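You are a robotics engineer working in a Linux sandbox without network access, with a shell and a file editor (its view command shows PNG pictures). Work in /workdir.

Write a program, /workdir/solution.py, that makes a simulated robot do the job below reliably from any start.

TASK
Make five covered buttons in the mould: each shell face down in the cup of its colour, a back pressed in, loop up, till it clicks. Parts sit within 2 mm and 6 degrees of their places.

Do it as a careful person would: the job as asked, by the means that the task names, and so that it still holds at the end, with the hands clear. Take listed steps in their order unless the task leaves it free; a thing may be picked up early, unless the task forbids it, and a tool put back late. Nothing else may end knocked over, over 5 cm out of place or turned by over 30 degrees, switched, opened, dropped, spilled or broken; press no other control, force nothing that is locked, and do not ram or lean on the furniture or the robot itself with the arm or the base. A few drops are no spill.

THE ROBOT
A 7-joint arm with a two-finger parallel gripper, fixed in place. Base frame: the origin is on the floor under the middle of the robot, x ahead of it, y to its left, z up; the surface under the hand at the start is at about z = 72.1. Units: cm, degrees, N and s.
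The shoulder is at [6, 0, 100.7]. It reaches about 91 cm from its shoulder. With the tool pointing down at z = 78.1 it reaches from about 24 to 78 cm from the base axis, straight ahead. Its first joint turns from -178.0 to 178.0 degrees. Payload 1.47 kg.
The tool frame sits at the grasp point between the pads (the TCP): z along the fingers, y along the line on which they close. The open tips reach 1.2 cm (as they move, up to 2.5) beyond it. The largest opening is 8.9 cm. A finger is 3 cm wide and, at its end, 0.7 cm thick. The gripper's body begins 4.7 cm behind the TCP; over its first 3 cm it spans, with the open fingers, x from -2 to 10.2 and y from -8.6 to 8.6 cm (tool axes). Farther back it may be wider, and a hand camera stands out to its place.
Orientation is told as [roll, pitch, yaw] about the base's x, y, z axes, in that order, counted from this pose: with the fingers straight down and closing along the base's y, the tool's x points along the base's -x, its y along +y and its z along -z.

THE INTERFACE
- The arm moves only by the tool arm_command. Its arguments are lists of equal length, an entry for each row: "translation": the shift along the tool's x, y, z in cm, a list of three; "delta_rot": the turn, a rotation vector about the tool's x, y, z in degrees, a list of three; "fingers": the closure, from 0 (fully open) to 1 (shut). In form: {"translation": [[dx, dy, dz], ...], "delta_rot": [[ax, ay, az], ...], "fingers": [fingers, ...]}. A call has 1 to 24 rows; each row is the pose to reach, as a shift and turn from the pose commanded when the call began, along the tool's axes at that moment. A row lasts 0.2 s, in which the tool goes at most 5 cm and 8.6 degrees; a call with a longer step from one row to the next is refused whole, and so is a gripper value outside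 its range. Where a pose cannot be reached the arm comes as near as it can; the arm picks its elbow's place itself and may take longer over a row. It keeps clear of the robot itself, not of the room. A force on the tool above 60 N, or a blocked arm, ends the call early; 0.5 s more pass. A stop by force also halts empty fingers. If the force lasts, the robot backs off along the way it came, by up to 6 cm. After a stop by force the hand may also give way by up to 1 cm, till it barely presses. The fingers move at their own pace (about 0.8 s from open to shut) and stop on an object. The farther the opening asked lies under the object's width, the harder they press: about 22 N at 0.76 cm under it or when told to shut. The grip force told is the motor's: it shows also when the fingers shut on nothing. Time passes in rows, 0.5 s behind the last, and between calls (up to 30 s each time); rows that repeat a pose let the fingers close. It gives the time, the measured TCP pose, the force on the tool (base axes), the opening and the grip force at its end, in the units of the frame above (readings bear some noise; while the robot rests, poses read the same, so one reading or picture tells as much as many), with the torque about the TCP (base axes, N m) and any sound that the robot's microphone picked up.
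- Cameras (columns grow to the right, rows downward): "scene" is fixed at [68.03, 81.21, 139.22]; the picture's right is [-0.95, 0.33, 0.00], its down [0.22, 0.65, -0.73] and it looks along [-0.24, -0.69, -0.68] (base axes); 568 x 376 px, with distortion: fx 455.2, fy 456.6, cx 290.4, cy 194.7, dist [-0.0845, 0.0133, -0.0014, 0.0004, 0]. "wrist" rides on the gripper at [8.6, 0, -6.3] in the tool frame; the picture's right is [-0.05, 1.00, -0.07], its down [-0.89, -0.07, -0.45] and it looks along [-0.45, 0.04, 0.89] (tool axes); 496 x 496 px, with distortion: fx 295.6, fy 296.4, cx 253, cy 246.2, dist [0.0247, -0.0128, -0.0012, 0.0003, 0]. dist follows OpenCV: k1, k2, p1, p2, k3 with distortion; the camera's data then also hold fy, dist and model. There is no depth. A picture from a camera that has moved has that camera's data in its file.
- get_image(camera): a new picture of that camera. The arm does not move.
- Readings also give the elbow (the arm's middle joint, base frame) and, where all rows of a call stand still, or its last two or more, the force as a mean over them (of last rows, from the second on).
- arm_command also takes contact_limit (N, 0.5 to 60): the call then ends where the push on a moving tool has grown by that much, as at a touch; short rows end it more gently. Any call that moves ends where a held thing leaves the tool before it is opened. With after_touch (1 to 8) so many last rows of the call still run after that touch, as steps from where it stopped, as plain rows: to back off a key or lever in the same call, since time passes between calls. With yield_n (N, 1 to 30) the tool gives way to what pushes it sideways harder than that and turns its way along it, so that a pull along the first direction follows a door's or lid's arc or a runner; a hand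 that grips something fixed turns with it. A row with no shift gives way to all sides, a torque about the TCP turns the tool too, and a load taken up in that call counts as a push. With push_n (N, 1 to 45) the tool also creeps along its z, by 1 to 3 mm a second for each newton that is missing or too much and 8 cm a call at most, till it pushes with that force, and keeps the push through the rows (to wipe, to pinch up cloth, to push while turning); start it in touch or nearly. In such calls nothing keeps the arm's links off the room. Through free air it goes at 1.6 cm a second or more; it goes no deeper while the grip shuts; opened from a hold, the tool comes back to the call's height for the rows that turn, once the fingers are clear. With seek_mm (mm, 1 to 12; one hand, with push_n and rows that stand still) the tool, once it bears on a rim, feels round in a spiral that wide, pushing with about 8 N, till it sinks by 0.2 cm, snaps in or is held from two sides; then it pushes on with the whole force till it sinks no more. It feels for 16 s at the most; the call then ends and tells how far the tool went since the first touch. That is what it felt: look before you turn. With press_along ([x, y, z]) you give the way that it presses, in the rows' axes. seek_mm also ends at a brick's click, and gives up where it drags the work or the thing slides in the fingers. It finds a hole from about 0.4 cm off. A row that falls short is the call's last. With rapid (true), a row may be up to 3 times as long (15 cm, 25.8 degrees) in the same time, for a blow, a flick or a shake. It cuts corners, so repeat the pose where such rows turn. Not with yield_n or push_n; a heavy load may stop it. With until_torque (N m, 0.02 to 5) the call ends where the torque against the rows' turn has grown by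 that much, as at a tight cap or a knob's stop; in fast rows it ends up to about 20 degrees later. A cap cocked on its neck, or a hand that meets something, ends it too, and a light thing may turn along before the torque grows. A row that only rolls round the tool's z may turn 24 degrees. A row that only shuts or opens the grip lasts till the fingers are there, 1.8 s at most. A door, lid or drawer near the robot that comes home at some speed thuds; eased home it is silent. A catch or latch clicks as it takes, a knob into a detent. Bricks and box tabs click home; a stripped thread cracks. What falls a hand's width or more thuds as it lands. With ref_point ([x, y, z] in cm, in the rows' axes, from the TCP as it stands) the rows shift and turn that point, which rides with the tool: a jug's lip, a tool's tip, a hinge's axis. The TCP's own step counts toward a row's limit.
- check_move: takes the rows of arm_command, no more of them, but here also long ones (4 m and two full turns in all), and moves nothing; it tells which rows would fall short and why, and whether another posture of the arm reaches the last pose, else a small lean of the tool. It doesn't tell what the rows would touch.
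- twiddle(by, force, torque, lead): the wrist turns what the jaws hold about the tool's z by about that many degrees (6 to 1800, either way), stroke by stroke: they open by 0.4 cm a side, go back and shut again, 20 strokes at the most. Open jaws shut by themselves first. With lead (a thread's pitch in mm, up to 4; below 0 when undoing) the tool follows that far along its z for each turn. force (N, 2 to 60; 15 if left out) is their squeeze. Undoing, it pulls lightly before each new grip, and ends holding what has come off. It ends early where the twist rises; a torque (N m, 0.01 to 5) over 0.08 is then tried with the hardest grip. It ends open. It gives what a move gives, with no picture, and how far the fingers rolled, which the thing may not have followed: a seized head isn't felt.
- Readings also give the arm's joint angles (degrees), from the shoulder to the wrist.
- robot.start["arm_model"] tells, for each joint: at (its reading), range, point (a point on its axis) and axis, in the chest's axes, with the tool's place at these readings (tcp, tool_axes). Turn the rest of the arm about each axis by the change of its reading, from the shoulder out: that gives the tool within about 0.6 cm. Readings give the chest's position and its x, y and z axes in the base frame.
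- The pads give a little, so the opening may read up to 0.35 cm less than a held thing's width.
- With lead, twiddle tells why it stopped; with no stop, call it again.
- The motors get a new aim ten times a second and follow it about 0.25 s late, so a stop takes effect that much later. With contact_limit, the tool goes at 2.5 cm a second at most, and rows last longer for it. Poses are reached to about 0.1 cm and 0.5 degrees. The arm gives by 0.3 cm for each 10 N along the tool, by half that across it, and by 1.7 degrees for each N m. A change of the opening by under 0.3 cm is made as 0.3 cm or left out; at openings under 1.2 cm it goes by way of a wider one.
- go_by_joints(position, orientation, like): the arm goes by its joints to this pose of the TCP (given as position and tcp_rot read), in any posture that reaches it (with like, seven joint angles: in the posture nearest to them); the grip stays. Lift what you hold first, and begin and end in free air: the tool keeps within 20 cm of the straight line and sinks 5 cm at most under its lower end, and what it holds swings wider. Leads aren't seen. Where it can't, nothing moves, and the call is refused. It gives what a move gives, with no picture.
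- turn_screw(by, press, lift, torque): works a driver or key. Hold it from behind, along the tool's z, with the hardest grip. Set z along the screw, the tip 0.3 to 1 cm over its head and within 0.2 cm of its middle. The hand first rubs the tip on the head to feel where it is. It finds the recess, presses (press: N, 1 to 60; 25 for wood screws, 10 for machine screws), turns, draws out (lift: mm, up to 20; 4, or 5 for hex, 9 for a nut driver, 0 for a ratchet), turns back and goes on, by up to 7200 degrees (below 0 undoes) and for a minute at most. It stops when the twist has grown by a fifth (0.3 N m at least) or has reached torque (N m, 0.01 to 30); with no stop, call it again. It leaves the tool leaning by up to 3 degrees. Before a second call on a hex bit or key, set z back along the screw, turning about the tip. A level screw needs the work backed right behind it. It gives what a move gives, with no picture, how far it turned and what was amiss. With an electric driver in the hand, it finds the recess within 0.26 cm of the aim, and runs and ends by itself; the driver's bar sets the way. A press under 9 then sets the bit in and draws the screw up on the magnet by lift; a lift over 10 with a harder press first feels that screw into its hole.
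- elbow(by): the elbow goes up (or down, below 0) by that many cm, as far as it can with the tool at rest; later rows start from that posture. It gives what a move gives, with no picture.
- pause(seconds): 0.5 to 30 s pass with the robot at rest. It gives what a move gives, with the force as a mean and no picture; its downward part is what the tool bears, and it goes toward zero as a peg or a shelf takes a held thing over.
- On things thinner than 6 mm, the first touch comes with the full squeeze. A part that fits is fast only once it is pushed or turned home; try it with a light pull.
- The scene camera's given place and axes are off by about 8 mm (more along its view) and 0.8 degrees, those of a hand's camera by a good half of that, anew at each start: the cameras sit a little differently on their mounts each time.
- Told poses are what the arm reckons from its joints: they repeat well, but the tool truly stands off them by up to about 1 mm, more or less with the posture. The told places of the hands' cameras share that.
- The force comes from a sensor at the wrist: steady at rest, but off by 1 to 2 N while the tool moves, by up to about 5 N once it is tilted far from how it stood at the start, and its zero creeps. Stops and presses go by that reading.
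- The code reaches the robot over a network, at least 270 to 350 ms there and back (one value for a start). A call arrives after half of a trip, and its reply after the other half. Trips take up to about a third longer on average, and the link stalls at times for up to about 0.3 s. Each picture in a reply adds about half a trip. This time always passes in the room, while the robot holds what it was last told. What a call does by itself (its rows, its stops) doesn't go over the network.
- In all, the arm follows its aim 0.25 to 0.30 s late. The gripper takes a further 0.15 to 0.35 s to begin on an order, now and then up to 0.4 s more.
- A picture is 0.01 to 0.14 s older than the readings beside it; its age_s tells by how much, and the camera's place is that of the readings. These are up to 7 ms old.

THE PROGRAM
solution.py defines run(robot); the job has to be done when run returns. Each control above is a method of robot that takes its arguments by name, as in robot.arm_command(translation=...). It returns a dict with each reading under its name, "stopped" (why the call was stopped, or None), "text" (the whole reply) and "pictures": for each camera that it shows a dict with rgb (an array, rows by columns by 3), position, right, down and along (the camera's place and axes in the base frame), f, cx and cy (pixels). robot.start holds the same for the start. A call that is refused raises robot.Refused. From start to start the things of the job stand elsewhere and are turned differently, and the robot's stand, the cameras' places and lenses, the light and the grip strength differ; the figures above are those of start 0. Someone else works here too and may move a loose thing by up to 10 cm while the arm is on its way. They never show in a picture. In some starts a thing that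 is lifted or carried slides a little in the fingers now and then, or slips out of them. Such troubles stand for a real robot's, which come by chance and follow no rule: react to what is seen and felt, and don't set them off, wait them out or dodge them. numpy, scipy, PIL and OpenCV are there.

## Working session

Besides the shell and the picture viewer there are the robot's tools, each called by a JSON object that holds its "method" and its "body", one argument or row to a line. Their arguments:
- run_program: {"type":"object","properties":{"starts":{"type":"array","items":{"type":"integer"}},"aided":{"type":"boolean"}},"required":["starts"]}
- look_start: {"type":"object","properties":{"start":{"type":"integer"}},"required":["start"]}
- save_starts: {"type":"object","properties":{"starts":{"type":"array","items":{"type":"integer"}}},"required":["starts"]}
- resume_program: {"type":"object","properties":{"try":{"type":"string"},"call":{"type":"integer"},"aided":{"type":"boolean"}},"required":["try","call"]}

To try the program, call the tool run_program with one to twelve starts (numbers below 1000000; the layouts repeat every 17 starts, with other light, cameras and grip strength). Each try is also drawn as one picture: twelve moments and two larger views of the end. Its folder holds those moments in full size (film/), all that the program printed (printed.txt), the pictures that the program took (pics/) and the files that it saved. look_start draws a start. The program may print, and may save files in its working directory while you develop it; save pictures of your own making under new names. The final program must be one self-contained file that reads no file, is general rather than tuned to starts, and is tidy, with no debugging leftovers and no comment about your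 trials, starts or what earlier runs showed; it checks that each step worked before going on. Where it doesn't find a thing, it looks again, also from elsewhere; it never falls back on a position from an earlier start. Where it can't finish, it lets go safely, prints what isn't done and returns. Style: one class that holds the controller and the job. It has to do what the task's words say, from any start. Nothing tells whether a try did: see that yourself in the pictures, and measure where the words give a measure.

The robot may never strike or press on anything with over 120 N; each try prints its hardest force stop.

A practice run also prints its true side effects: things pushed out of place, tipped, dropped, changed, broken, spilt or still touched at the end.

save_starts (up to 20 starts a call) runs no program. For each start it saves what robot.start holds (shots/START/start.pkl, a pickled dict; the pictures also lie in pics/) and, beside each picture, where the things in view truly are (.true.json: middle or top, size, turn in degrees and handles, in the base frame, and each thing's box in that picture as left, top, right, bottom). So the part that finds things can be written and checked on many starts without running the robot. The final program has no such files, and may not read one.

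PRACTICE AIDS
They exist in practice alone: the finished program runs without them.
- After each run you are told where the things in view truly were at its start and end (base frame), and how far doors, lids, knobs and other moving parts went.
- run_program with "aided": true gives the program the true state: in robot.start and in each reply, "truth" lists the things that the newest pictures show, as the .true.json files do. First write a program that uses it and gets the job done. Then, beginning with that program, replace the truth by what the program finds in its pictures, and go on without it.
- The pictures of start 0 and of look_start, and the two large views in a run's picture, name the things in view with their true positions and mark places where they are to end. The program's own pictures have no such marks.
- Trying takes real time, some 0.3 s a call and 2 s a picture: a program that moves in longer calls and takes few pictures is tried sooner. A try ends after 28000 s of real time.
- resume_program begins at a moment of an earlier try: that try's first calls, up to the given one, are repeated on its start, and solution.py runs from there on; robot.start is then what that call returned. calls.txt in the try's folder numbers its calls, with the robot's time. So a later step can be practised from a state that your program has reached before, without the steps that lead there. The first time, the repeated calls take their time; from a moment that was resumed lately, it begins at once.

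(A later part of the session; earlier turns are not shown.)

```bash
cd /workdir && cat src/o_job.py
```

```text
    # ---- taking a part

    def best_pose(self, poses, costs, neighbours=None):
        """The one of these low poses that is best to come down to."""
        costs = costs + self.crowding(poses, neighbours) + self.crowding(self.drawn_back(poses))
        note('best', poses[(costs + 1e-4 * (np.abs(poses[:, 3] - self.pose[3]) + 0.5 * np.abs(poses[:, 3]))).argmin()], costs.min())  #DEV
        return (costs + 1e-4 * (np.abs(poses[:, 3] - self.pose[3]) + 0.5 * np.abs(poses[:, 3]))).argmin()

    def screening(self, poses, place):
        """How much of the camera's line of sight to a place runs through other things."""
        camera = poses[:, :3] + self.axes(poses) @ self.camera
        line = place + (camera - place)[:, None] * np.linspace(0.1, 0.9, 12)[:, None]
        return (1 - self.room_distance(line) / 1.5).clip(0, 1.5).mean(1)

    def plan_grasp(self, part):
        """A pose to grip a part at, by its loop or across its rim, and whether it then sits square in the hand."""
        scale, neighbours = self.layout[3], self.neighbours(part.foot)
        by_loop = part.kind == "back" and tilt(part.axis) < (32 if part.foot[2] > self.table + CUP_FLOOR else 18)
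        if by_loop:
            part.width, self.opening = 2 * scale * LOOP_HALF[1], 2.2
            handle, depth, aligned = part.foot + scale * LOOP_TOP * part.axis, scale * LOOP_GRIP, part.loop
            floor = part.foot[2] + scale * (DISC_TOP + body_radius(part) * np.hypot(*part.axis[:2]))
        else:
            part.width = 2 * scale * body_radius(part)
            self.opening = part.width + 1.2
            handle = part.foot + scale * BODY_TOP[part.kind] * (1 + part.axis[2]) / 2 * part.axis
            depth, aligned = scale * RIM_GRIP + 0.3 * part.astray, np.degrees(np.arctan2(part.axis[1], part.axis[0]))
            floor = self.table + 0.12
        aligned -= self.bearing(handle)
        choices = grid(*handle[:, None], SPINS + wrap(aligned, 5), LEANS, [0.0, -0.4, 0.4, -0.8, 0.8]).reshape(-1, 6)
        poses, (spins, leans, shifts) = choices[:, :5], choices[:, 3:].T
        axes = self.axes(poses)
        poses[:, :3] += shifts[:, None] * axes[..., 0] + depth * axes[..., 2]

        across = np.outer([-1, 1], [part.width / 2 + 0.1, self.opening / 2, self.opening / 2 + 0.65]).ravel()
        corners = grid(np.linspace(-FINGER_HALF, FINGER_HALF, 5), across, [0.0, -1.5]).reshape(-1, 3)
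        corners = poses[:, None, :3] + corners @ np.swapaxes(axes, 1, 2)
        sides, tops = self.low_things(corners[..., :2], neighbours)
        lifts = (np.where(sides < 0.1, tops, 0).max(-1).clip(floor) + 0.12 - corners[..., 2]).max(1).clip(0)
        holds = np.minimum(depth + lifts * axes[:, 2, 2], FINGER_HALF - np.abs(shifts + lifts * axes[:, 2, 0]))
        poses[:, :3] += lifts[:, None] * UP + (TIP_REACH - tip_reach(part.width)) * axes[..., 2]

        upward = part.axis @ axes
        askew = np.abs(wrap(spins - aligned, 180)) * by_loop
        square = (leans == 0) & (shifts == 0) & (lifts == 0) & (askew < 1)
        costs = 0.3 * ~square + 0.004 * askew + 0.05 * np.abs(shifts) + 5 * (0.55 - holds).clip(0) ** 2
        costs += (1 if by_loop else 10) * upward[:, 1] ** 2 + self.screening(self.drawn_back(poses), part.foot)
        costs += lean_cost(leans) + righting_costs(np.degrees(np.arctan2(upward[:, 0], -upward[:, 2]))).min(1)
        best = self.best_pose(poses, costs, neighbours)
        note('plan', by_loop, poses[best], 'shift', shifts[best], 'lift', lifts[best], 'hold', holds[best], square[best])  #DEV
        return poses[best], square[best]

    def look_from_elsewhere(self, place, tried):
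        """A picture of a place with the camera well away from where it was tried."""
        poses = grid([place[0]], [place[1]], [self.table], SPINS[::4], np.arange(-15.0, 46, 10)).reshape(-1, 5)
        poses = np.concatenate([self.drawn_back(poses, height) for height in (9, 14)])
        cameras = poses[:, :3] + self.axes(poses) @ self.camera
        costs = 10 * self.crowding(poses) + 2 * self.screening(poses, place) - 2 * unit(cameras - place)[:, 2]
        costs += sum(np.exp(-np.linalg.norm(cameras - view.place, axis=1) / 5) for view in tried)
        self.travel(poses[(costs + 1e-3 * np.abs(poses[:, 3] - self.pose[3])).argmin()])
        return self.look()

    def part_for(self, kind, cup):
        """The shell or a back that a cup needs, as if it lay there."""
        return SimpleNamespace(kind=kind, size=CUP_SIZES[cup], colour=self.colours[cup] if kind == "shell" else None,
                               foot=at_height(cup_places(self.layout)[cup], self.table), grain=0.1)

    def locate(self, need):
        """Look at the likeliest places from close by till such a part shows clearly."""
        def wanted(part):
            return (part.kind, part.size, part.colour) == (need.kind, need.size, need.colour)

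        def promise(part):
            doubt = 0.35 if part.grain > 0.1 and (part.kind == need.kind or part.size == need.size) else 0.0
            return min(part.trust, 0.8) * (1.0 if wanted(part) else doubt) - 0.001 * np.linalg.norm(part.foot - self.pose[:3])

        for shift in (None, 8.0):
            if shift is not None:
                self.take_stock([self.regain_mould(), *self.survey(shift * self.random.uniform(-1, 1))])
            tried = []
            for _ in range(10):
                guess = max(self.parts, key=promise, default=None)
                if guess is None or promise(guess) < 0.1:
                    break
                self.travel(self.drawn_back(self.plan_grasp(guess)[0]))
                for again in range(3):
                    tried.append(self.look_from_elsewhere(guess.foot, tried) if again else self.look())
                    seen = self.note_parts(tried[-1], guess.foot, 14)
                    note('seen', guess.foot, [(p.kind, p.size, p.colour, p.foot[:2], p.trust, p.grain) for p in seen if p.trust > .3])  #DEV
                    here = [part for part in seen if np.linalg.norm(part.foot - guess.foot) < 2.0 and part.trust > (0.6, 0.45, 0.3)[again]]
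                    if here and wanted(here[0]):
                        return here[0]
                    if here or any(wanted(part) and part.trust > 0.7 for part in seen):
                        break
                guess.trust *= 0.5
        self.lost = need
        raise RuntimeError("the part was not found upright on the table")

    def grip(self, part, pose):
        """Come down on a part, grip it and lift it; true if it is as wide as it should be."""
        hover, opening = self.drawn_back(pose), self.opening
        if np.abs(hover - self.pose).max() > 2:
            self.travel(hover)
        if abs(self.reading["gripper_width"] - opening) > 0.5:
            self.set_fingers(opening)
        self.move(self.drawn_back(pose, pose[2] - self.table + 2.2), stride=2.0)
        if not self.send(self.sweep(self.pose, pose, 0.4), contact_limit=6.0):
            if self.pose[2] > pose[2] + 0.4:
                raise RuntimeError("the fingers met something")
            self.move(raised(self.pose, 0.1))
        self.set_fingers(max(part.width - 0.9, 0.0))
        self.read_pose()
        excess = self.reading["gripper_width"] - part.width
        note('grip', self.reading["gripper_width"], part.width, (part.foot - self.pose[:3]) @ self.aim_axes, self.reading['grasp_force'])  #DEV
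        if not -min(0.4, 0.4 * part.width) < excess < 1.2:
            self.set_fingers(opening)
            raise RuntimeError("the fingers missed the part")
        part.offset, part.upward = (part.foot - self.pose[:3]) @ self.aim_axes, part.axis @ self.aim_axes
        self.held = part
        self.forget(part.foot)
        self.move(self.drawn_back(pose, HOVER + 2 * part.astray), stride=1.5)
        return abs(excess) < 0.25

    def free_spot(self, lean):
        """A pose with the fingertips on a bare part of the table, handy for the hand and the mould."""
        xy = self.layout[:2] + steps(14, 2) * 2.0
        spots = at_height(xy, self.table)
        reach = self.polar(spots)[:, 0]
        gaps = [self.open_ground(xy), self.room_distance(spots + 2 * UP) - 4, 72 - reach, reach - 34 - 0.25 * abs(lean)]
        costs = (5.5 - np.min(gaps, 0)).clip(0) ** 2 / 4 + 0.004 * np.linalg.norm(xy - self.pose[:2], axis=1)
        costs += 0.003 * np.linalg.norm(xy - self.layout[:2], axis=1)
        order = np.argsort(costs)[:40]
        poses = np.array([[*spots[i], spin, lean] for i in order for spin in SPINS[::2]])
        upright = self.crowding(poses * [1, 1, 1, 1, 0]).reshape(len(order), -1).clip(0, 1).mean(1)
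        return poses[self.best_pose(poses, np.repeat(costs[order] + upright, len(SPINS[::2])), self.neighbours(self.shoulder))]

    def set_down(self):
        """Put the held part on a free spot of the table, as nearly upright as the hand can turn it."""
        part = self.held
        spot = self.free_spot(LEANS[righting_costs(np.degrees(np.arctan2(part.upward[0], -part.upward[2]))).argmin()])
        axes = self.axes(spot)
        upward = axes @ part.upward
        pose = np.concatenate([spot[:3] - axes @ part.offset, spot[3:]])
        pose[2] += self.layout[3] * (body_radius(part) * np.hypot(*upward[:2]) - BODY_TOP[part.kind] * min(upward[2], 0))
        pose[2] = max(pose[2], self.table + FINGER_HALF * abs(axes[2, 0]))
        self.travel(self.drawn_back(pose, HOVER + 2 * part.astray))
        self.move(raised(pose, 2.5), stride=2.0)
        rest = self.touch_down(pose, 0.9, 0.8)
        note('set down', spot, rest, tilt(upward))  #DEV
        part.foot, part.loop, part.trust = spot[:3], self.bearing(pose) + pose[3], 1.0
        self.let_go()

    def let_go(self):
        """Open the fingers a little and draw back; the part counts as lost till it is accounted for."""
        self.lost, self.held = self.held, None
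        self.set_fingers(max(self.reading["gripper_width"] + 0.9, 1.6))
        self.move(self.drawn_back(self.pose, HOVER + 2), stride=2.0)

    def fetch(self, kind, cup):
        """Take a part for a cup squarely; one that lies awkwardly is first brought to a free spot."""
        for last in (False, False, True):
            part = self.locate(self.part_for(kind, cup))
            pose, square = self.plan_grasp(part)
            if self.grip(part, pose) and square and part.trust > 0.6:
                return
            self.set_down()
            if not last:
                self.parts.append(part)
                self.lost = None
        raise RuntimeError("the part could not be gripped squarely")

    # ---- a part that went astray

    def sight(self, part, views, place, half):
        """Poses round a place in which the pictures show a lost part, the likeliest first."""
        def chance(poses):
            free = np.linalg.norm(poses[:, None, :2] - taken, axis=-1).min(1) > 2.7
            distance = np.linalg.norm(poses[:, :3] - place, axis=1) / half
            return free * (1 - 0.25 * distance.clip(0, 1)) * (0.85 + 0.15 * np.abs(poses[:, 5]))

        scale, cups = self.layout[3], cup_places(self.layout)
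        taken = np.array([self.shoulder[:2], *cups[list(self.seated if part.kind == "shell" else self.clicked)],
                          *(other.foot[:2] for other in self.parts if other.trust > 0.6)])
        line = np.arange(-half, half, 0.5)
        poses = grid(place[0] + line, place[1] + line, self.table + np.arange(0.4, 4, 0.5), [0], [0], [1]).reshape(-1, 6)
        beside, height = plate_distance(poses[:, :2], self.layout), poses[:, 2] - self.table
        poses = poses[((beside < 1) | (height < 2.2)) & ((beside > 0) | (height > PLATE_TOP)) & (self.polar(poses)[:, 0] < 88)
                      & (poses[:, :3] @ self.edge[0] > self.edge[1]) & (self.room_distance(poses[:, :3]) > 0)]
        places = off_the_wood(views, self.wood, poses[chance(poses) > 0, :3])
        found = []
        for pose, score in spot_drums(views, part, scale, places, chance, self.random) if len(places) else ():
            middle, axis, share = outline_drum(views, part, scale, pose)
            trust = share * min(score / 0.85, 1) * (chance(np.append(middle, axis)[None])[0] > 0)
            if axis[2] < 0 and plate_distance(middle[:2], self.layout) == 0:
                trust *= 0.5 if np.linalg.norm(cups - middle[:2], axis=1).min() < 0.8 and part.kind == "shell" else 0.85
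            found.append(SimpleNamespace(foot=middle - scale * DRUM[part.kind][0] * axis, axis=axis, trust=trust))
        found.sort(key=lambda one: -one.trust)
        note('sight', len(places), [(f.foot - [0, 0, self.table], tilt(f.axis), f.trust) for f in found[:3]])  #DEV
        return found

    def examine(self, part, place):
        """Look at a place from four sides; gives the likeliest pose of a lost part near it, if any."""
        views = []
        for _ in range(4):
            views.append(self.look_from_elsewhere(at_height(place[:2], self.table), views))
        for found in self.sight(part, views, place, 20):
            found.loop = sum(loop_streaks(view, found.foot, found.axis, self.layout[3]) for view in views).argmax()
            return found
        return None

    def find_fallen(self, part, place):
        """Tell how a lost part lies near a place; a doubtful sight has to be repeated."""
        first = found = self.examine(part, place)
        if first and first.trust < 0.62:
            found = self.examine(part, first.foot)
        if not found or found.trust < (0.48 if np.linalg.norm(found.foot - first.foot) < 0.6 else 0.62):
            return False
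        vars(part).update(vars(found), astray=True)
        return True

    def search_table(self, part):
        """Look for a lost part all over the table, and closely at what might be it."""
        visited = []
        for guess in self.sight(part, self.survey(self.random.uniform(-8, 8)), at_height(self.layout[:2], self.table), 45):
            if len(visited) < 4 and all(np.linalg.norm(guess.foot - place) > 6 for place in visited):
                visited.append(guess.foot)
                if self.find_fallen(part, guess.foot):
                    return True
        return False

    def retrieve(self):
        """Find the lost part and, unless it fell into its cup, get it to stand upright in the open."""
        part = self.lost
        for _ in range(5):
            if not self.find_fallen(part, part.foot) and not self.search_table(part):
                break
            flat = tilt(part.axis) < 8
            if flat and abs(part.foot[2] - self.table) < 0.4 and self.open_ground(part.foot[None, :2])[0] > 2.5:
                part.foot, part.axis, part.astray = at_height(part.foot[:2], self.table), UP, False
                self.forget(part.foot)
                self.parts.append(part)
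                break
            if flat and part.kind == "shell":
                cup = self.colours.index(part.colour)
                if np.linalg.norm(cup_places(self.layout)[cup] - part.foot[:2]) < 0.4 and self.check_cup(cup, "shell"):
                    self.seated.add(cup)
                    break
            self.grip(part, self.plan_grasp(part)[0])
            self.set_down()
        self.lost = None

    # ---- the job

    def in_cup(self, view, cup, kind):
        """Whether the picture shows this cup's shell, or a back in that, lying flat in its middle."""
        floor = self.table + self.layout[3] * SEAT[kind]
        middle = cup_places(self.layout)[cup]
        parts = find_parts(view, middle, 4, floor, self.layout[3])
        note('in cup', kind, [(p.kind, p.size, p.colour, (p.foot - at_height(middle, p.foot[2])) @ view.tool, p.trust) for p in parts])  #DEV
        return any((part.kind, part.size) == (kind, CUP_SIZES[cup]) and part.trust > 0.4
                   and np.linalg.norm(part.foot[:2] - middle) < 0.25 for part in parts)

    def check_cup(self, cup, kind):
        """Whether a part of this kind is home in a cup, seen from here or else from other sides."""
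        tried = []
        for again in range(3):
            place = at_height(cup_places(self.layout)[cup], self.table + CUP_TOP)
            tried.append(self.look_from_elsewhere(place, tried) if again else self.look())
            if self.in_cup(tried[-1] if self.track_mould(tried[-1]) else self.regain_mould(), cup, kind):
                return True
        return False

    def lower_into(self, cup):
        """Bring the held part over a cup, measure the cup from there and lower the part till it rests."""
        def poses():
            foot = at_height(cup_places(self.layout)[cup], self.table + SEAT[self.held.kind] * self.layout[3])
            poses = np.array([[*foot, spin, 0.0] for spin in (self.pose[3], *SPINS)])
            poses[:, :3] -= self.axes(poses) @ self.held.offset
            return poses

        for _ in range(4):
            self.travel(self.drawn_back(poses()[self.best_pose(poses(), 0.0)]))
            if not self.track_mould(self.look()):
                self.regain_mould()
            elif np.linalg.norm(poses()[0, :2] - self.pose[:2]) < 1.0:
                rest = self.touch_down(poses()[0], 1.1, 0.6)
                note(self.held.kind, 'rest', rest)  #DEV
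                if rest > 0.42:
                    raise RuntimeError("the part came to rest too high")
                return
        raise RuntimeError("the cup could not be measured")

    def seat_shell(self, cup):
        self.fetch("shell", cup)
        self.lower_into(cup)
        self.held.foot = self.part_for("shell", cup).foot
        self.let_go()
        if not self.check_cup(cup, "shell"):
            raise RuntimeError("the shell is not in its cup")
        self.lost = None
        self.seated.add(cup)

    def press(self):
        """Push ever harder, keeping the push straight, till a click is heard; then ease off."""
        def clicked():
            return any(sound in str(self.reading.get("heard")) for sound in ("snap", "click"))

        start, idle = self.pose, self.force()
        step = 0.35 * (-0.5 * heading(self.bearing(start)) - UP)  # the arm gives outward as it is pushed up
        push, count = np.zeros(3), 0
        while not clicked() and push[2] < 24 and count < 9:
            self.send([self.pose + [*step + (0.015 * push * [1, 1, 0]).clip(-0.15, 0.15), 0, 0]] * 3)
            push, count = self.force() - idle, count + 1
            note('press', push, self.reading['position'], self.reading['gripper_width'])  #DEV
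        for force in (35, 42, 50):  # these ease within the call, or the arm would count as blocked
            if not clicked() and push[2] >= 24 and not (force > 35 and self.reading["stopped"]):
                more = np.append(step, [0, 0]) * (count - 0.3) * (force / push[2] - 1)
                self.send([self.pose + more * share for share in (0.3, 0.6, 0.85, 1, 1, 1, 1, 0.7, 0.35, 0, 0)])
                note('surge', force, self.reading['stopped'])  #DEV
        done = clicked()
        self.send(self.sweep(self.pose, start, 0.5))
        if not done and not clicked():
            raise RuntimeError("the back did not click")

    def fit_back(self, cup):
        self.fetch("back", cup)
        self.lower_into(cup)
        self.press()
        self.clicked.add(cup)
        self.held = None
        self.let_go()

    def clear_cup(self, cup):
        """See whether a cup holds its shell, and take away a part that lies askew on it."""
        if not self.check_cup(cup, "shell"):
            for part in (self.part_for("back", cup), self.part_for("shell", cup)):
                if part.kind == "shell":
                    self.seated.discard(cup)
                found = self.examine(part, part.foot)
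                if found and found.trust > 0.5 and np.linalg.norm((found.foot - part.foot)[:2]) < 3:
                    self.lost = part
                    return self.retrieve()
        else:
            self.seated.add(cup)

    def come_up(self):
        """Rise from wherever the hand is, and put down what it still holds."""
        self.read_pose()
        self.move(self.drawn_back(self.pose, max(HOVER, self.pose[2] - self.table)))
        if self.held:
            self.set_down()

    def attempt(self, *stages):
        """Run stages till one fails; true if none did."""
        try:
            for stage in stages:
                stage()
        except (RuntimeError, self.robot.Refused) as trouble:
            print(f"Trouble: {trouble}")
            note('TROUBLE', str(trouble), self.reading['stopped'])  #DEV
            return False
        return True

    def advance(self, cup, failures):
        """Do the next step for a cup, after tidying up what earlier ones left."""
        if self.held or self.pose[2] < self.table + HOVER:
            self.come_up()
        if self.lost:
            self.retrieve()
        if failures and failures % 3 == 0:
            self.clear_cup(cup)
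        note('STEP', cup, cup in self.seated)  #DEV
        (self.fit_back if cup in self.seated else self.seat_shell)(cup)

    def make_buttons(self):
        """Seat the shells, then fit the backs; a step that fails is tried again."""
        failures = np.zeros(len(CUP_SIZES), int)
        while waiting := [cup for cup in range(len(CUP_SIZES)) if cup not in self.clicked and failures[cup] < 8]:
            cup = min(waiting, key=lambda cup: (failures[cup] // 4, cup in self.seated))
            failures[cup] += not self.attempt(lambda: self.advance(cup, failures[cup]))

    def abandon(self):
        """Lower the held part right where it is, and let it go."""
        self.read_pose()
        self.send(self.sweep(self.pose, self.drawn_back(self.pose, 0.0), 2.0), contact_limit=4.0)
        self.let_go()

    def inspect(self):
        """Look the buttons over, and end with the hand well above the mould."""
        view = self.regain_mould()
        for cup in sorted(self.clicked):
            if not self.in_cup(view, cup, "back") and not self.check_cup(cup, "back"):
                print(f"The {self.colours[cup]} button clicked, but its back doesn't show in place.")
        self.look_at_mould(self.pose[3], 16)

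    def work(self):
        if any(self.attempt(self.prepare) for _ in range(3)):
            self.make_buttons()
            if not self.attempt(self.come_up) and self.held:
                self.attempt(self.abandon)
            self.attempt(self.inspect)
        for colour in PAINT:
            if colour not in [self.colours[cup] for cup in self.clicked]:
                print(f"Not done: the {colour} button.")


def run(robot):
    ButtonMaker(robot).work()
```

```bash
cd /workdir && cat src/z_dev.py
```

```text
import pickle, time, traceback
NOTES = []; LOG = []; CALLS = []
def fmt(x):
    if isinstance(x, (float, np.floating)): return '%.2f' % x
    if isinstance(x, (list, tuple, np.ndarray)): return '[' + ' '.join(fmt(y) for y in x) + ']'
    return str(x).replace('\n', ' | ')
def note(*a): NOTES.append('c%d p%d t%.0f ' % (len(CALLS), len(LOG), Rec.t) + ' '.join(fmt(x) for x in a))
class Rec:
    t = 0
    def __init__(s, robot): s.r = robot; s.start = robot.start; s.last = robot.start; s.Refused = robot.Refused
    def __getattr__(s, n):
        def f(**k):
            o = getattr(s.r, n)(**k)
            CALLS.append((n, k, {a: b for a, b in o.items() if a != 'pictures'}))
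            if 'position' in o: s.last = o; Rec.t = o.get('time_s', 0)
            if n == 'get_image': LOG.append((len(CALLS), s.last, o))
            if n == 'elbow': note('elbow', k['by'], o['joint angles'])
            if 'heard' in o['text']: note('HEARD', [l for l in o['text'].split('\n') if 'heard' in l])
            return o
        return f
MODE = 'none'
class Dropper(ButtonMaker):
    def drop(self, cup):
        rng = np.random.default_rng(int(time.time()))
        out = heading(self.layout[2] + (90 if cup < 3 else -90) + rng.uniform(-25, 25))
        d = rng.uniform(0.4, 4.5) if MODE == 'collect' else rng.uniform(*DROP)
        high = rng.choice([HOVER, 4.4 if self.held.kind == 'shell' else 5.3])
        place = at_height(cup_places(self.layout)[cup], self.table + HOVER)
        poses = np.array([[*place, spin, 0.0] for spin in (self.pose[3], *SPINS)])
        far = poses + [*(out * 6), 0, 0]
        k = (self.crowding(poses) + self.crowding(far) + 1e-4 * np.abs(poses[:, 3] - self.pose[3])).argmin()
        if self.crowding(far)[k] > .6: d = min(d, 2)
        self.travel(poses[k] + [*(out * d), 0, 0])
        self.move(raised(self.pose, high - HOVER))
        note('DROP', self.held.kind, self.held.size, cup, d, high)
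        part, self.held = self.held, None
        self.set_fingers(part.width + 1.2)
        return part
class Collector(Dropper):
    def make_buttons(self):
        backs = int(time.time()) % 2
        for cup in range(5):
            for _ in range(3):
                try:
                    if backs and cup not in self.seated: self.seat_shell(cup)
                    self.fetch(*(("back", CUP_SIZES[cup], None) if backs else ("shell", CUP_SIZES[cup], self.colours[cup])))
                    part = self.drop(cup); place = at_height(self.pose[:2], self.table); tried = []
                    for _ in range(4): tried.append(self.look_from_elsewhere(place, tried))
                    note('VIEWS', part.kind, part.size, part.colour, cup, place, sorted(self.seated))
                    break
                except RuntimeError as e:
                    note('TROUBLE', str(e)); self.recover()
class Probe(ButtonMaker):
    def make_buttons(self):
        self.opening = 0.6
        def spot_at(r0, r1):
            xy = self.layout[:2] + steps(20, 2) * 2.0; sp = at_height(xy, self.table); r = self.polar(sp)[:, 0]
            return sp[(self.open_ground(xy) - 100 * ((r < r0) | (r > r1))).argmax()]
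        p = np.array([*spot_at(66, 68), 0, 0])
        for mode in range(5):
            self.travel(self.drawn_back(p)); self.touch_down(p, 1, 1)
            start, idle = self.pose, self.force(); inward = -heading(self.bearing(start))
            for k in range(7):
                push = self.force() - idle
                step = 0.35 * (0.5 * inward - UP) + (0.015 * push * [1, 1, 0]).clip(-0.15, 0.15)
                ok = self.send([self.pose + [*step, 0, 0]] * 3)
                note('step', k + 1, self.force() - idle, self.reading['position'], self.reading['stopped'])
                if not ok: break
            k = [(1, 2, 3, 4, 5, 6, 6, 6, 6), (1, 2, 3, 4, 5, 6) + (6,) * 16, (2, 4, 6, 6, 6, 6, 4, 2, 0), (1, 2, 3, 4, 4, 4, 4), (0,) * 20][mode]
            step = 0.35 * ((mode != 3) * 0.5 * inward - UP)
            self.send([self.pose + [*(step * i), 0, 0] for i in k], **({'push_n': 45} if mode == 4 else {}))
            note('push', mode, self.force() - idle, self.reading['wrist_force'], self.reading['position'], self.reading['tcp_rot'], self.reading['text'].split('chest axes')[1][60:])
            self.send(self.sweep(self.pose, start, 0.5)); note('back', self.force() - idle, self.reading['position'], self.reading['stopped'])
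            for _ in range(2):
                self.send(self.sweep(self.pose, raised(self.pose, 3), 0.5)); note('up', self.force() - idle, self.reading['position'], self.reading['stopped'], self.pose)
            self.read_pose()
        s = spot_at(48, 58); note('spot', s)
        for lean in (-35, -40, -45, -50, 60, 65, 70, 75):
            poses = np.array([[*s + [0, 0, 1.5], spin, lean] for spin in SPINS]); c = self.crowding(poses, self.parts)
            p = poses[c.argmin()]
            try:
                self.travel(raised(p, 7))
                note('lean', p, c.min(), self.reading['joint angles'])
                note('touch', lean, 1.5 + self.touch_down(p, 4, 1.8))
            except RuntimeError as e: note('ERR', str(e))
            self.read_pose(); self.move(raised(self.pose, 7))
def run(robot):
    robot = Rec(robot); J = dict(none=ButtonMaker, collect=Collector, probe=Probe)[MODE](robot); t0 = time.process_time()
    try: J.work()
    except Exception: note(traceback.format_exc()); raise
    finally:
        note('cpu', time.process_time() - t0)
        open('notes.txt', 'w').write('\n'.join(NOTES) + '\n')
        state = {k: v for k, v in vars(J).items() if k != 'robot'}
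        if J.room is not None: state['room'] = SimpleNamespace(corner=J.room.corner, distances=J.room.distances.astype(np.float32))
        pickle.dump(dict(start=robot.start, log=LOG, calls=CALLS, state=state), open('log.pkl', 'wb'))
```

```bash
cd /workdir && cat src/b_cam.py src/b_rings.py src/c_mould.py
```

```text
# ---------------------------------------------------------------- pictures

def make_view(picture, reading=None):
    """A picture with its camera; with the arm's reading, the hand in it is masked."""
    axes = np.array([picture["right"], picture["down"], picture["along"]], float).T
    view = SimpleNamespace(
        rgb=np.asarray(picture["rgb"], np.float32),
        told_place=np.array(picture["position"], float),
        told_axes=Rotation.from_matrix(axes).as_matrix(),
        focal=np.array([picture["f"], picture.get("fy", picture["f"])]),
        middle=np.array([picture["cx"], picture["cy"]]),
        dist=np.array(picture.get("dist", np.zeros(5)), float),
        cast=np.zeros(3))
    remount(view, np.zeros(6))
    view.open = np.ones(view.rgb.shape[:2], np.uint8)
    if reading is not None:
        view.tcp, view.tool = np.array(reading["position"], float), tool_axes(reading["tcp_rot"])
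        view.opening = max(reading["gripper_width"], 0.0)
        mask_hand(view, 0.5)
    return view


def mask_hand(view, margin):
    """Mark where the fingers and the palm hide the scene."""
    tip = tip_reach(view.opening) + margin
    solids = [[[x * (half + margin), side * (view.opening / 2 + y), tip - behind]
               for behind, half, thick in pair for x in (-1, 1) for y in (-margin, thick + margin)]
              for side in (-1, 1) for pair in zip(FINGER_SECTIONS, FINGER_SECTIONS[1:])]
    solids.append([[x, y, margin - 4.7] for x in (-3.8, 3.8) for y in (-6.0, 6.0)])
    view.open[:] = 1
    for corners in solids:
        pixels = project(view, view.tcp + np.array(corners) @ view.tool.T)
        cv2.fillConvexPoly(view.open, cv2.convexHull(np.rint(pixels).astype(np.int32)), 0)


def remount(view, mount):
    """Correct the camera's told pose by a shift and a turn in its own axes."""
    view.place = view.told_place + view.told_axes @ mount[:3]
    view.axes = view.told_axes @ turn_matrix(mount[3:])


def project(view, points):
    """Pixels of points; those behind or far beside the camera land outside the picture."""
    q = (points - view.place) @ view.axes
    depth = np.maximum(q[..., 2], 1e-3)
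    x, y = np.clip(q[..., 0] / depth, -1.6, 1.6), np.clip(q[..., 1] / depth, -1.6, 1.6)
    r = x * x + y * y
    k1, k2, p1, p2, k3 = view.dist
    gain = 1 + r * (k1 + r * (k2 + r * k3))
    bent = np.stack([x * gain + 2 * p1 * x * y + p2 * (r + 2 * x * x),
                     y * gain + p1 * (r + 2 * y * y) + 2 * p2 * x * y], -1)
    return bent * view.focal + view.middle


def colours_at(view, pixels):
    """Colours at an array of pixels, rows by columns by 2."""
    return cv2.remap(view.rgb, pixels.astype(np.float32), None, cv2.INTER_CUBIC,
                     borderMode=cv2.BORDER_REPLICATE).clip(0, 255)


def mask_at(mask, pixels):
    """A mask's values at pixels, false outside the picture."""
    u, v = np.rint(pixels[..., 0]).astype(int), np.rint(pixels[..., 1]).astype(int)
    inside = (u >= 0) & (v >= 0) & (u < mask.shape[1]) & (v < mask.shape[0])
    return inside & (mask[v * inside, u * inside] > 0)


def grain(view, place):
    """The length that a pixel covers on a level surface."""
    return np.linalg.norm(view.place - place) ** 2 / (view.place[2] - place[2]) / view.focal[0]


def plan_view(view, centre, half, z, step):
    """The picture laid onto a level plane: its points, their colours and which are in sight."""
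    line = np.arange(-round(half / step), round(half / step) + 1) * step
    xy = grid(centre[0] + line, centre[1] + line)
    pixels = project(view, at_height(xy, z))
    return xy, colours_at(view, pixels), mask_at(view.open, pixels)


def tint(rgb):
    """Colour without brightness; a colour cast adds a constant to it."""
    level = np.log(np.asarray(rgb, np.float32) + 10.0)
    return level - level.mean(-1, keepdims=True)


def paint_misses(tints, palest):
    """How far tints lie from each paint, which may look washed out down to a share of itself."""
    paints = tint(list(PAINT.values()))
    depth = (tints @ paints.T / (paints ** 2).sum(1)).clip(palest, 1.15)
    return np.linalg.norm(tints[..., None, :] - depth[..., None] * paints, axis=-1)


def shine(rgb):
    """High where a colour is light and grey, like bare metal."""
    return 2 * rgb.min(-1) - rgb.max(-1)


def peaks(score, spacing, least, most):
    """Indices of the highest local maxima of a map."""
    found = np.argwhere((score == ndimage.maximum_filter(score, spacing)) & (score > least))
    return [tuple(i) for i in found[np.argsort(-score[tuple(found.T)])[:most]]]


# ---------------------------------------------------------------- outlines

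def ring(view, centre, radius, side=0, metal=False, axes=np.eye(3)):
    """A circle that shows as an edge: all round, on the camera's side (1) or the far side (-1)."""
    return SimpleNamespace(view=view, centre=centre, radius=radius, side=side, metal=metal, axes=axes)


def ring_pixels(circle, outward, extra=0.0):
    return project(circle.view, circle.centre + (circle.radius + extra) * outward @ circle.axes.T)


def find_edges(circle, reach):
    """The sharpest change of colour within reach of each visible point of a ring."""
    view, outward = circle.view, spokes(60)
    toward = unit(view.place - circle.centre - circle.radius * outward @ circle.axes.T) @ circle.axes
    pixels = ring_pixels(circle, outward)
    wanted = mask_at(view.open, pixels)
    if circle.side:
        wanted &= circle.side * (outward * toward).sum(1) > 0.15 * circle.side
    tangents = np.roll(pixels, -1, 0) - np.roll(pixels, 1, 0)
    normals = unit(tangents[:, ::-1] * [-1, 1])
    span = np.maximum(((ring_pixels(circle, outward, reach) - pixels) * normals).sum(1), 1.5)
    line = pixels[:, None] + (normals * span[:, None])[:, None] * np.linspace(-1, 1, 41)[:, None]
    inside, outside = (colours_at(view, line + step * normals[:, None]) for step in (-0.75, 0.75))
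    change = shine(inside) - shine(outside) if circle.metal else np.linalg.norm(inside - outside, axis=-1)
    best = change.argmax(1)
    good = wanted & (best % 40 > 0) & (change.max(1) > 10)
    return SimpleNamespace(outward=outward[good], pixels=line[good, best[good]], normals=normals[good],
                           wanted=wanted.sum())


def fit_rings(rings_at, guess, spread, reaches, first=None):
    """Adjust values till their rings lie on edges; also tells which share of the outline does."""
    def misses(change):
        return np.concatenate([((ring_pixels(circle, edge.outward) - edge.pixels) * edge.normals).sum(1)
                               for circle, edge in zip(rings_at(guess + change * spread), edges)])

    def strain(change, slack):
        return np.concatenate([slack * np.arcsinh(misses(change) / slack), change])

    change = np.zeros(len(guess))
    for reach in reaches:
        edges = [find_edges(circle, reach) for circle in first or rings_at(guess + change * spread)]
        for slack in (30.0, 1.0, 0.3) if first else (0.2 + reach,):
            change = least_squares(strain, change, args=(slack,), method="lm", ftol=1e-4).x
        first = None
    return guess + change * spread, (np.abs(misses(change)) < 0.8).sum() / max(sum(edge.wanted for edge in edges), 30)


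# ---------------------------------------------------------------- the mould

def cup_places(layout):
    """The cups' middles for a mould's [x, y, yaw, scale], or for a row of these."""
    return layout[..., None, :2] + turned(CUP_PLACES * layout[..., 3, None, None], layout[..., 2:3])


def mould_rings(view, table, layout):
    """The rims and feet of the cups."""
    return [ring(view, at_height(place, table + height * layout[3]), CUP_RADIUS[size] * layout[3], side)
            for place, size in zip(cup_places(layout), CUP_SIZES) for height, side in ((CUP_TOP, 0), (PLATE_TOP, 1))]


def spot_mould(view, centre, half, table):
    """Find the five painted cups on their grey plate roughly; None if they don't show."""
    rims = np.concatenate([place + (CUP_RADIUS[size] - 0.55) * spokes(8)[:, :2]
                           for place, size in zip(CUP_PLACES, CUP_SIZES)])
    probes = np.concatenate([rims, PLATE_BARE])
    heights = table + np.repeat([CUP_TOP, PLATE_TOP], [len(rims), len(PLATE_BARE)])
    orders = [a + b for a in itertools.permutations(COLOURS["large"])
              for b in itertools.permutations(COLOURS["small"])]
    order_index = np.array([[list(PAINT).index(name) for name in order] for order in orders])

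    def best_of(layouts):
        xy = layouts[:, None, :2] + turned(probes * layouts[:, 3, None, None], layouts[:, 2:3])
        pixels = project(view, at_height(xy, heights))
        tints, seen = tint(colours_at(view, pixels)), mask_at(view.open, pixels)
        plate = tints[:, len(rims):]
        cast = np.median(plate, axis=1, keepdims=True).clip(-0.12, 0.12)
        misses = np.minimum(paint_misses(tints[:, :len(rims)] - cast, 0.7) / paint_misses(np.zeros(3), 0.7), 1.0)
        misses[~seen[:, :len(rims)]] = 0.7
        costs = misses.reshape(-1, 5, 8, 5).mean(2)[:, np.arange(5), order_index].mean(-1)
        costs += 0.4 * np.linalg.norm(plate - cast, axis=-1).clip(0, 0.4).mean(1, keepdims=True)
        best, order = np.unravel_index(costs.argmin(), costs.shape)
        return SimpleNamespace(layout=layouts[best], colours=orders[order], cost=costs[best, order])

    xy, colours, seen = plan_view(view, centre, half, table + CUP_TOP, 0.5)
    tints = tint(colours)
    blueness = cv2.GaussianBlur((tints[..., 2] - tints[..., :2].max(-1)).clip(0) * seen, (0, 0), 3)
    found = []
    for peak in peaks(blueness, 9, 0.06, 12):
        mould = best_of(np.array([[*(xy[peak] - turned(place * scale, yaw)), yaw, scale] for place in CUP_PLACES[:3]
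                                  for yaw in range(0, 360, 5) for scale in (0.9, 1.0, 1.1)]))
        for stride in (1.0, 0.6, 0.3):
            mould = best_of(mould.layout + steps(1, 4) * [0.6, 0.6, 4.0, 0.04] * stride)
        found.append(mould)
    return min((mould for mould in found if mould.cost < 0.5), key=lambda m: m.cost, default=None)


def colour_cast(views, table, layout):
    """The tint that the camera gives the grey plate."""
    points = at_height(layout[:2] + turned(PLATE_BARE * layout[3], layout[2]), table + PLATE_TOP)[None]
    colours = np.concatenate([colours_at(view, project(view, points))[mask_at(view.open, project(view, points))]
                              for view in views])
    return np.median(tint(colours[colours.max(1) <= np.median(colours.max(1))]), axis=0)


def outline_mould(view, table, layout):
    """Refine a rough layout by the cups' outlines; also tells which share of them fits."""
    outward = spokes(16)[:, :2]
    radii = np.array([CUP_RADIUS[size] for size in CUP_SIZES])[:, None, None]
    near = (view.place[:2] - cup_places(layout)) @ outward.T > radii[..., 0]
    for stride in (0.25, 0.15, 0.08):
        layouts = layout + steps(2, 4) * [1.0, 1.0, 7.0, 0.1] * stride
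        scales = layouts[:, 3, None, None]
        inside, outside = (
            tint(colours_at(view, project(view, at_height(
                cup_places(layouts)[:, :, None] + (radii * scales[..., None] + gap) * outward,
                table + np.where(near, PLATE_TOP, CUP_TOP) * scales)).reshape(len(layouts), -1, 2)))
            for gap in (-stride, stride))
        layout = layouts[np.linalg.norm(inside - outside, axis=-1).clip(0, 0.5).sum(1).argmax()]
    return fit_rings(lambda x: mould_rings(view, table, x), layout, [2.0, 2.0, 20.0, 0.3], (0.15, 0.1))
```

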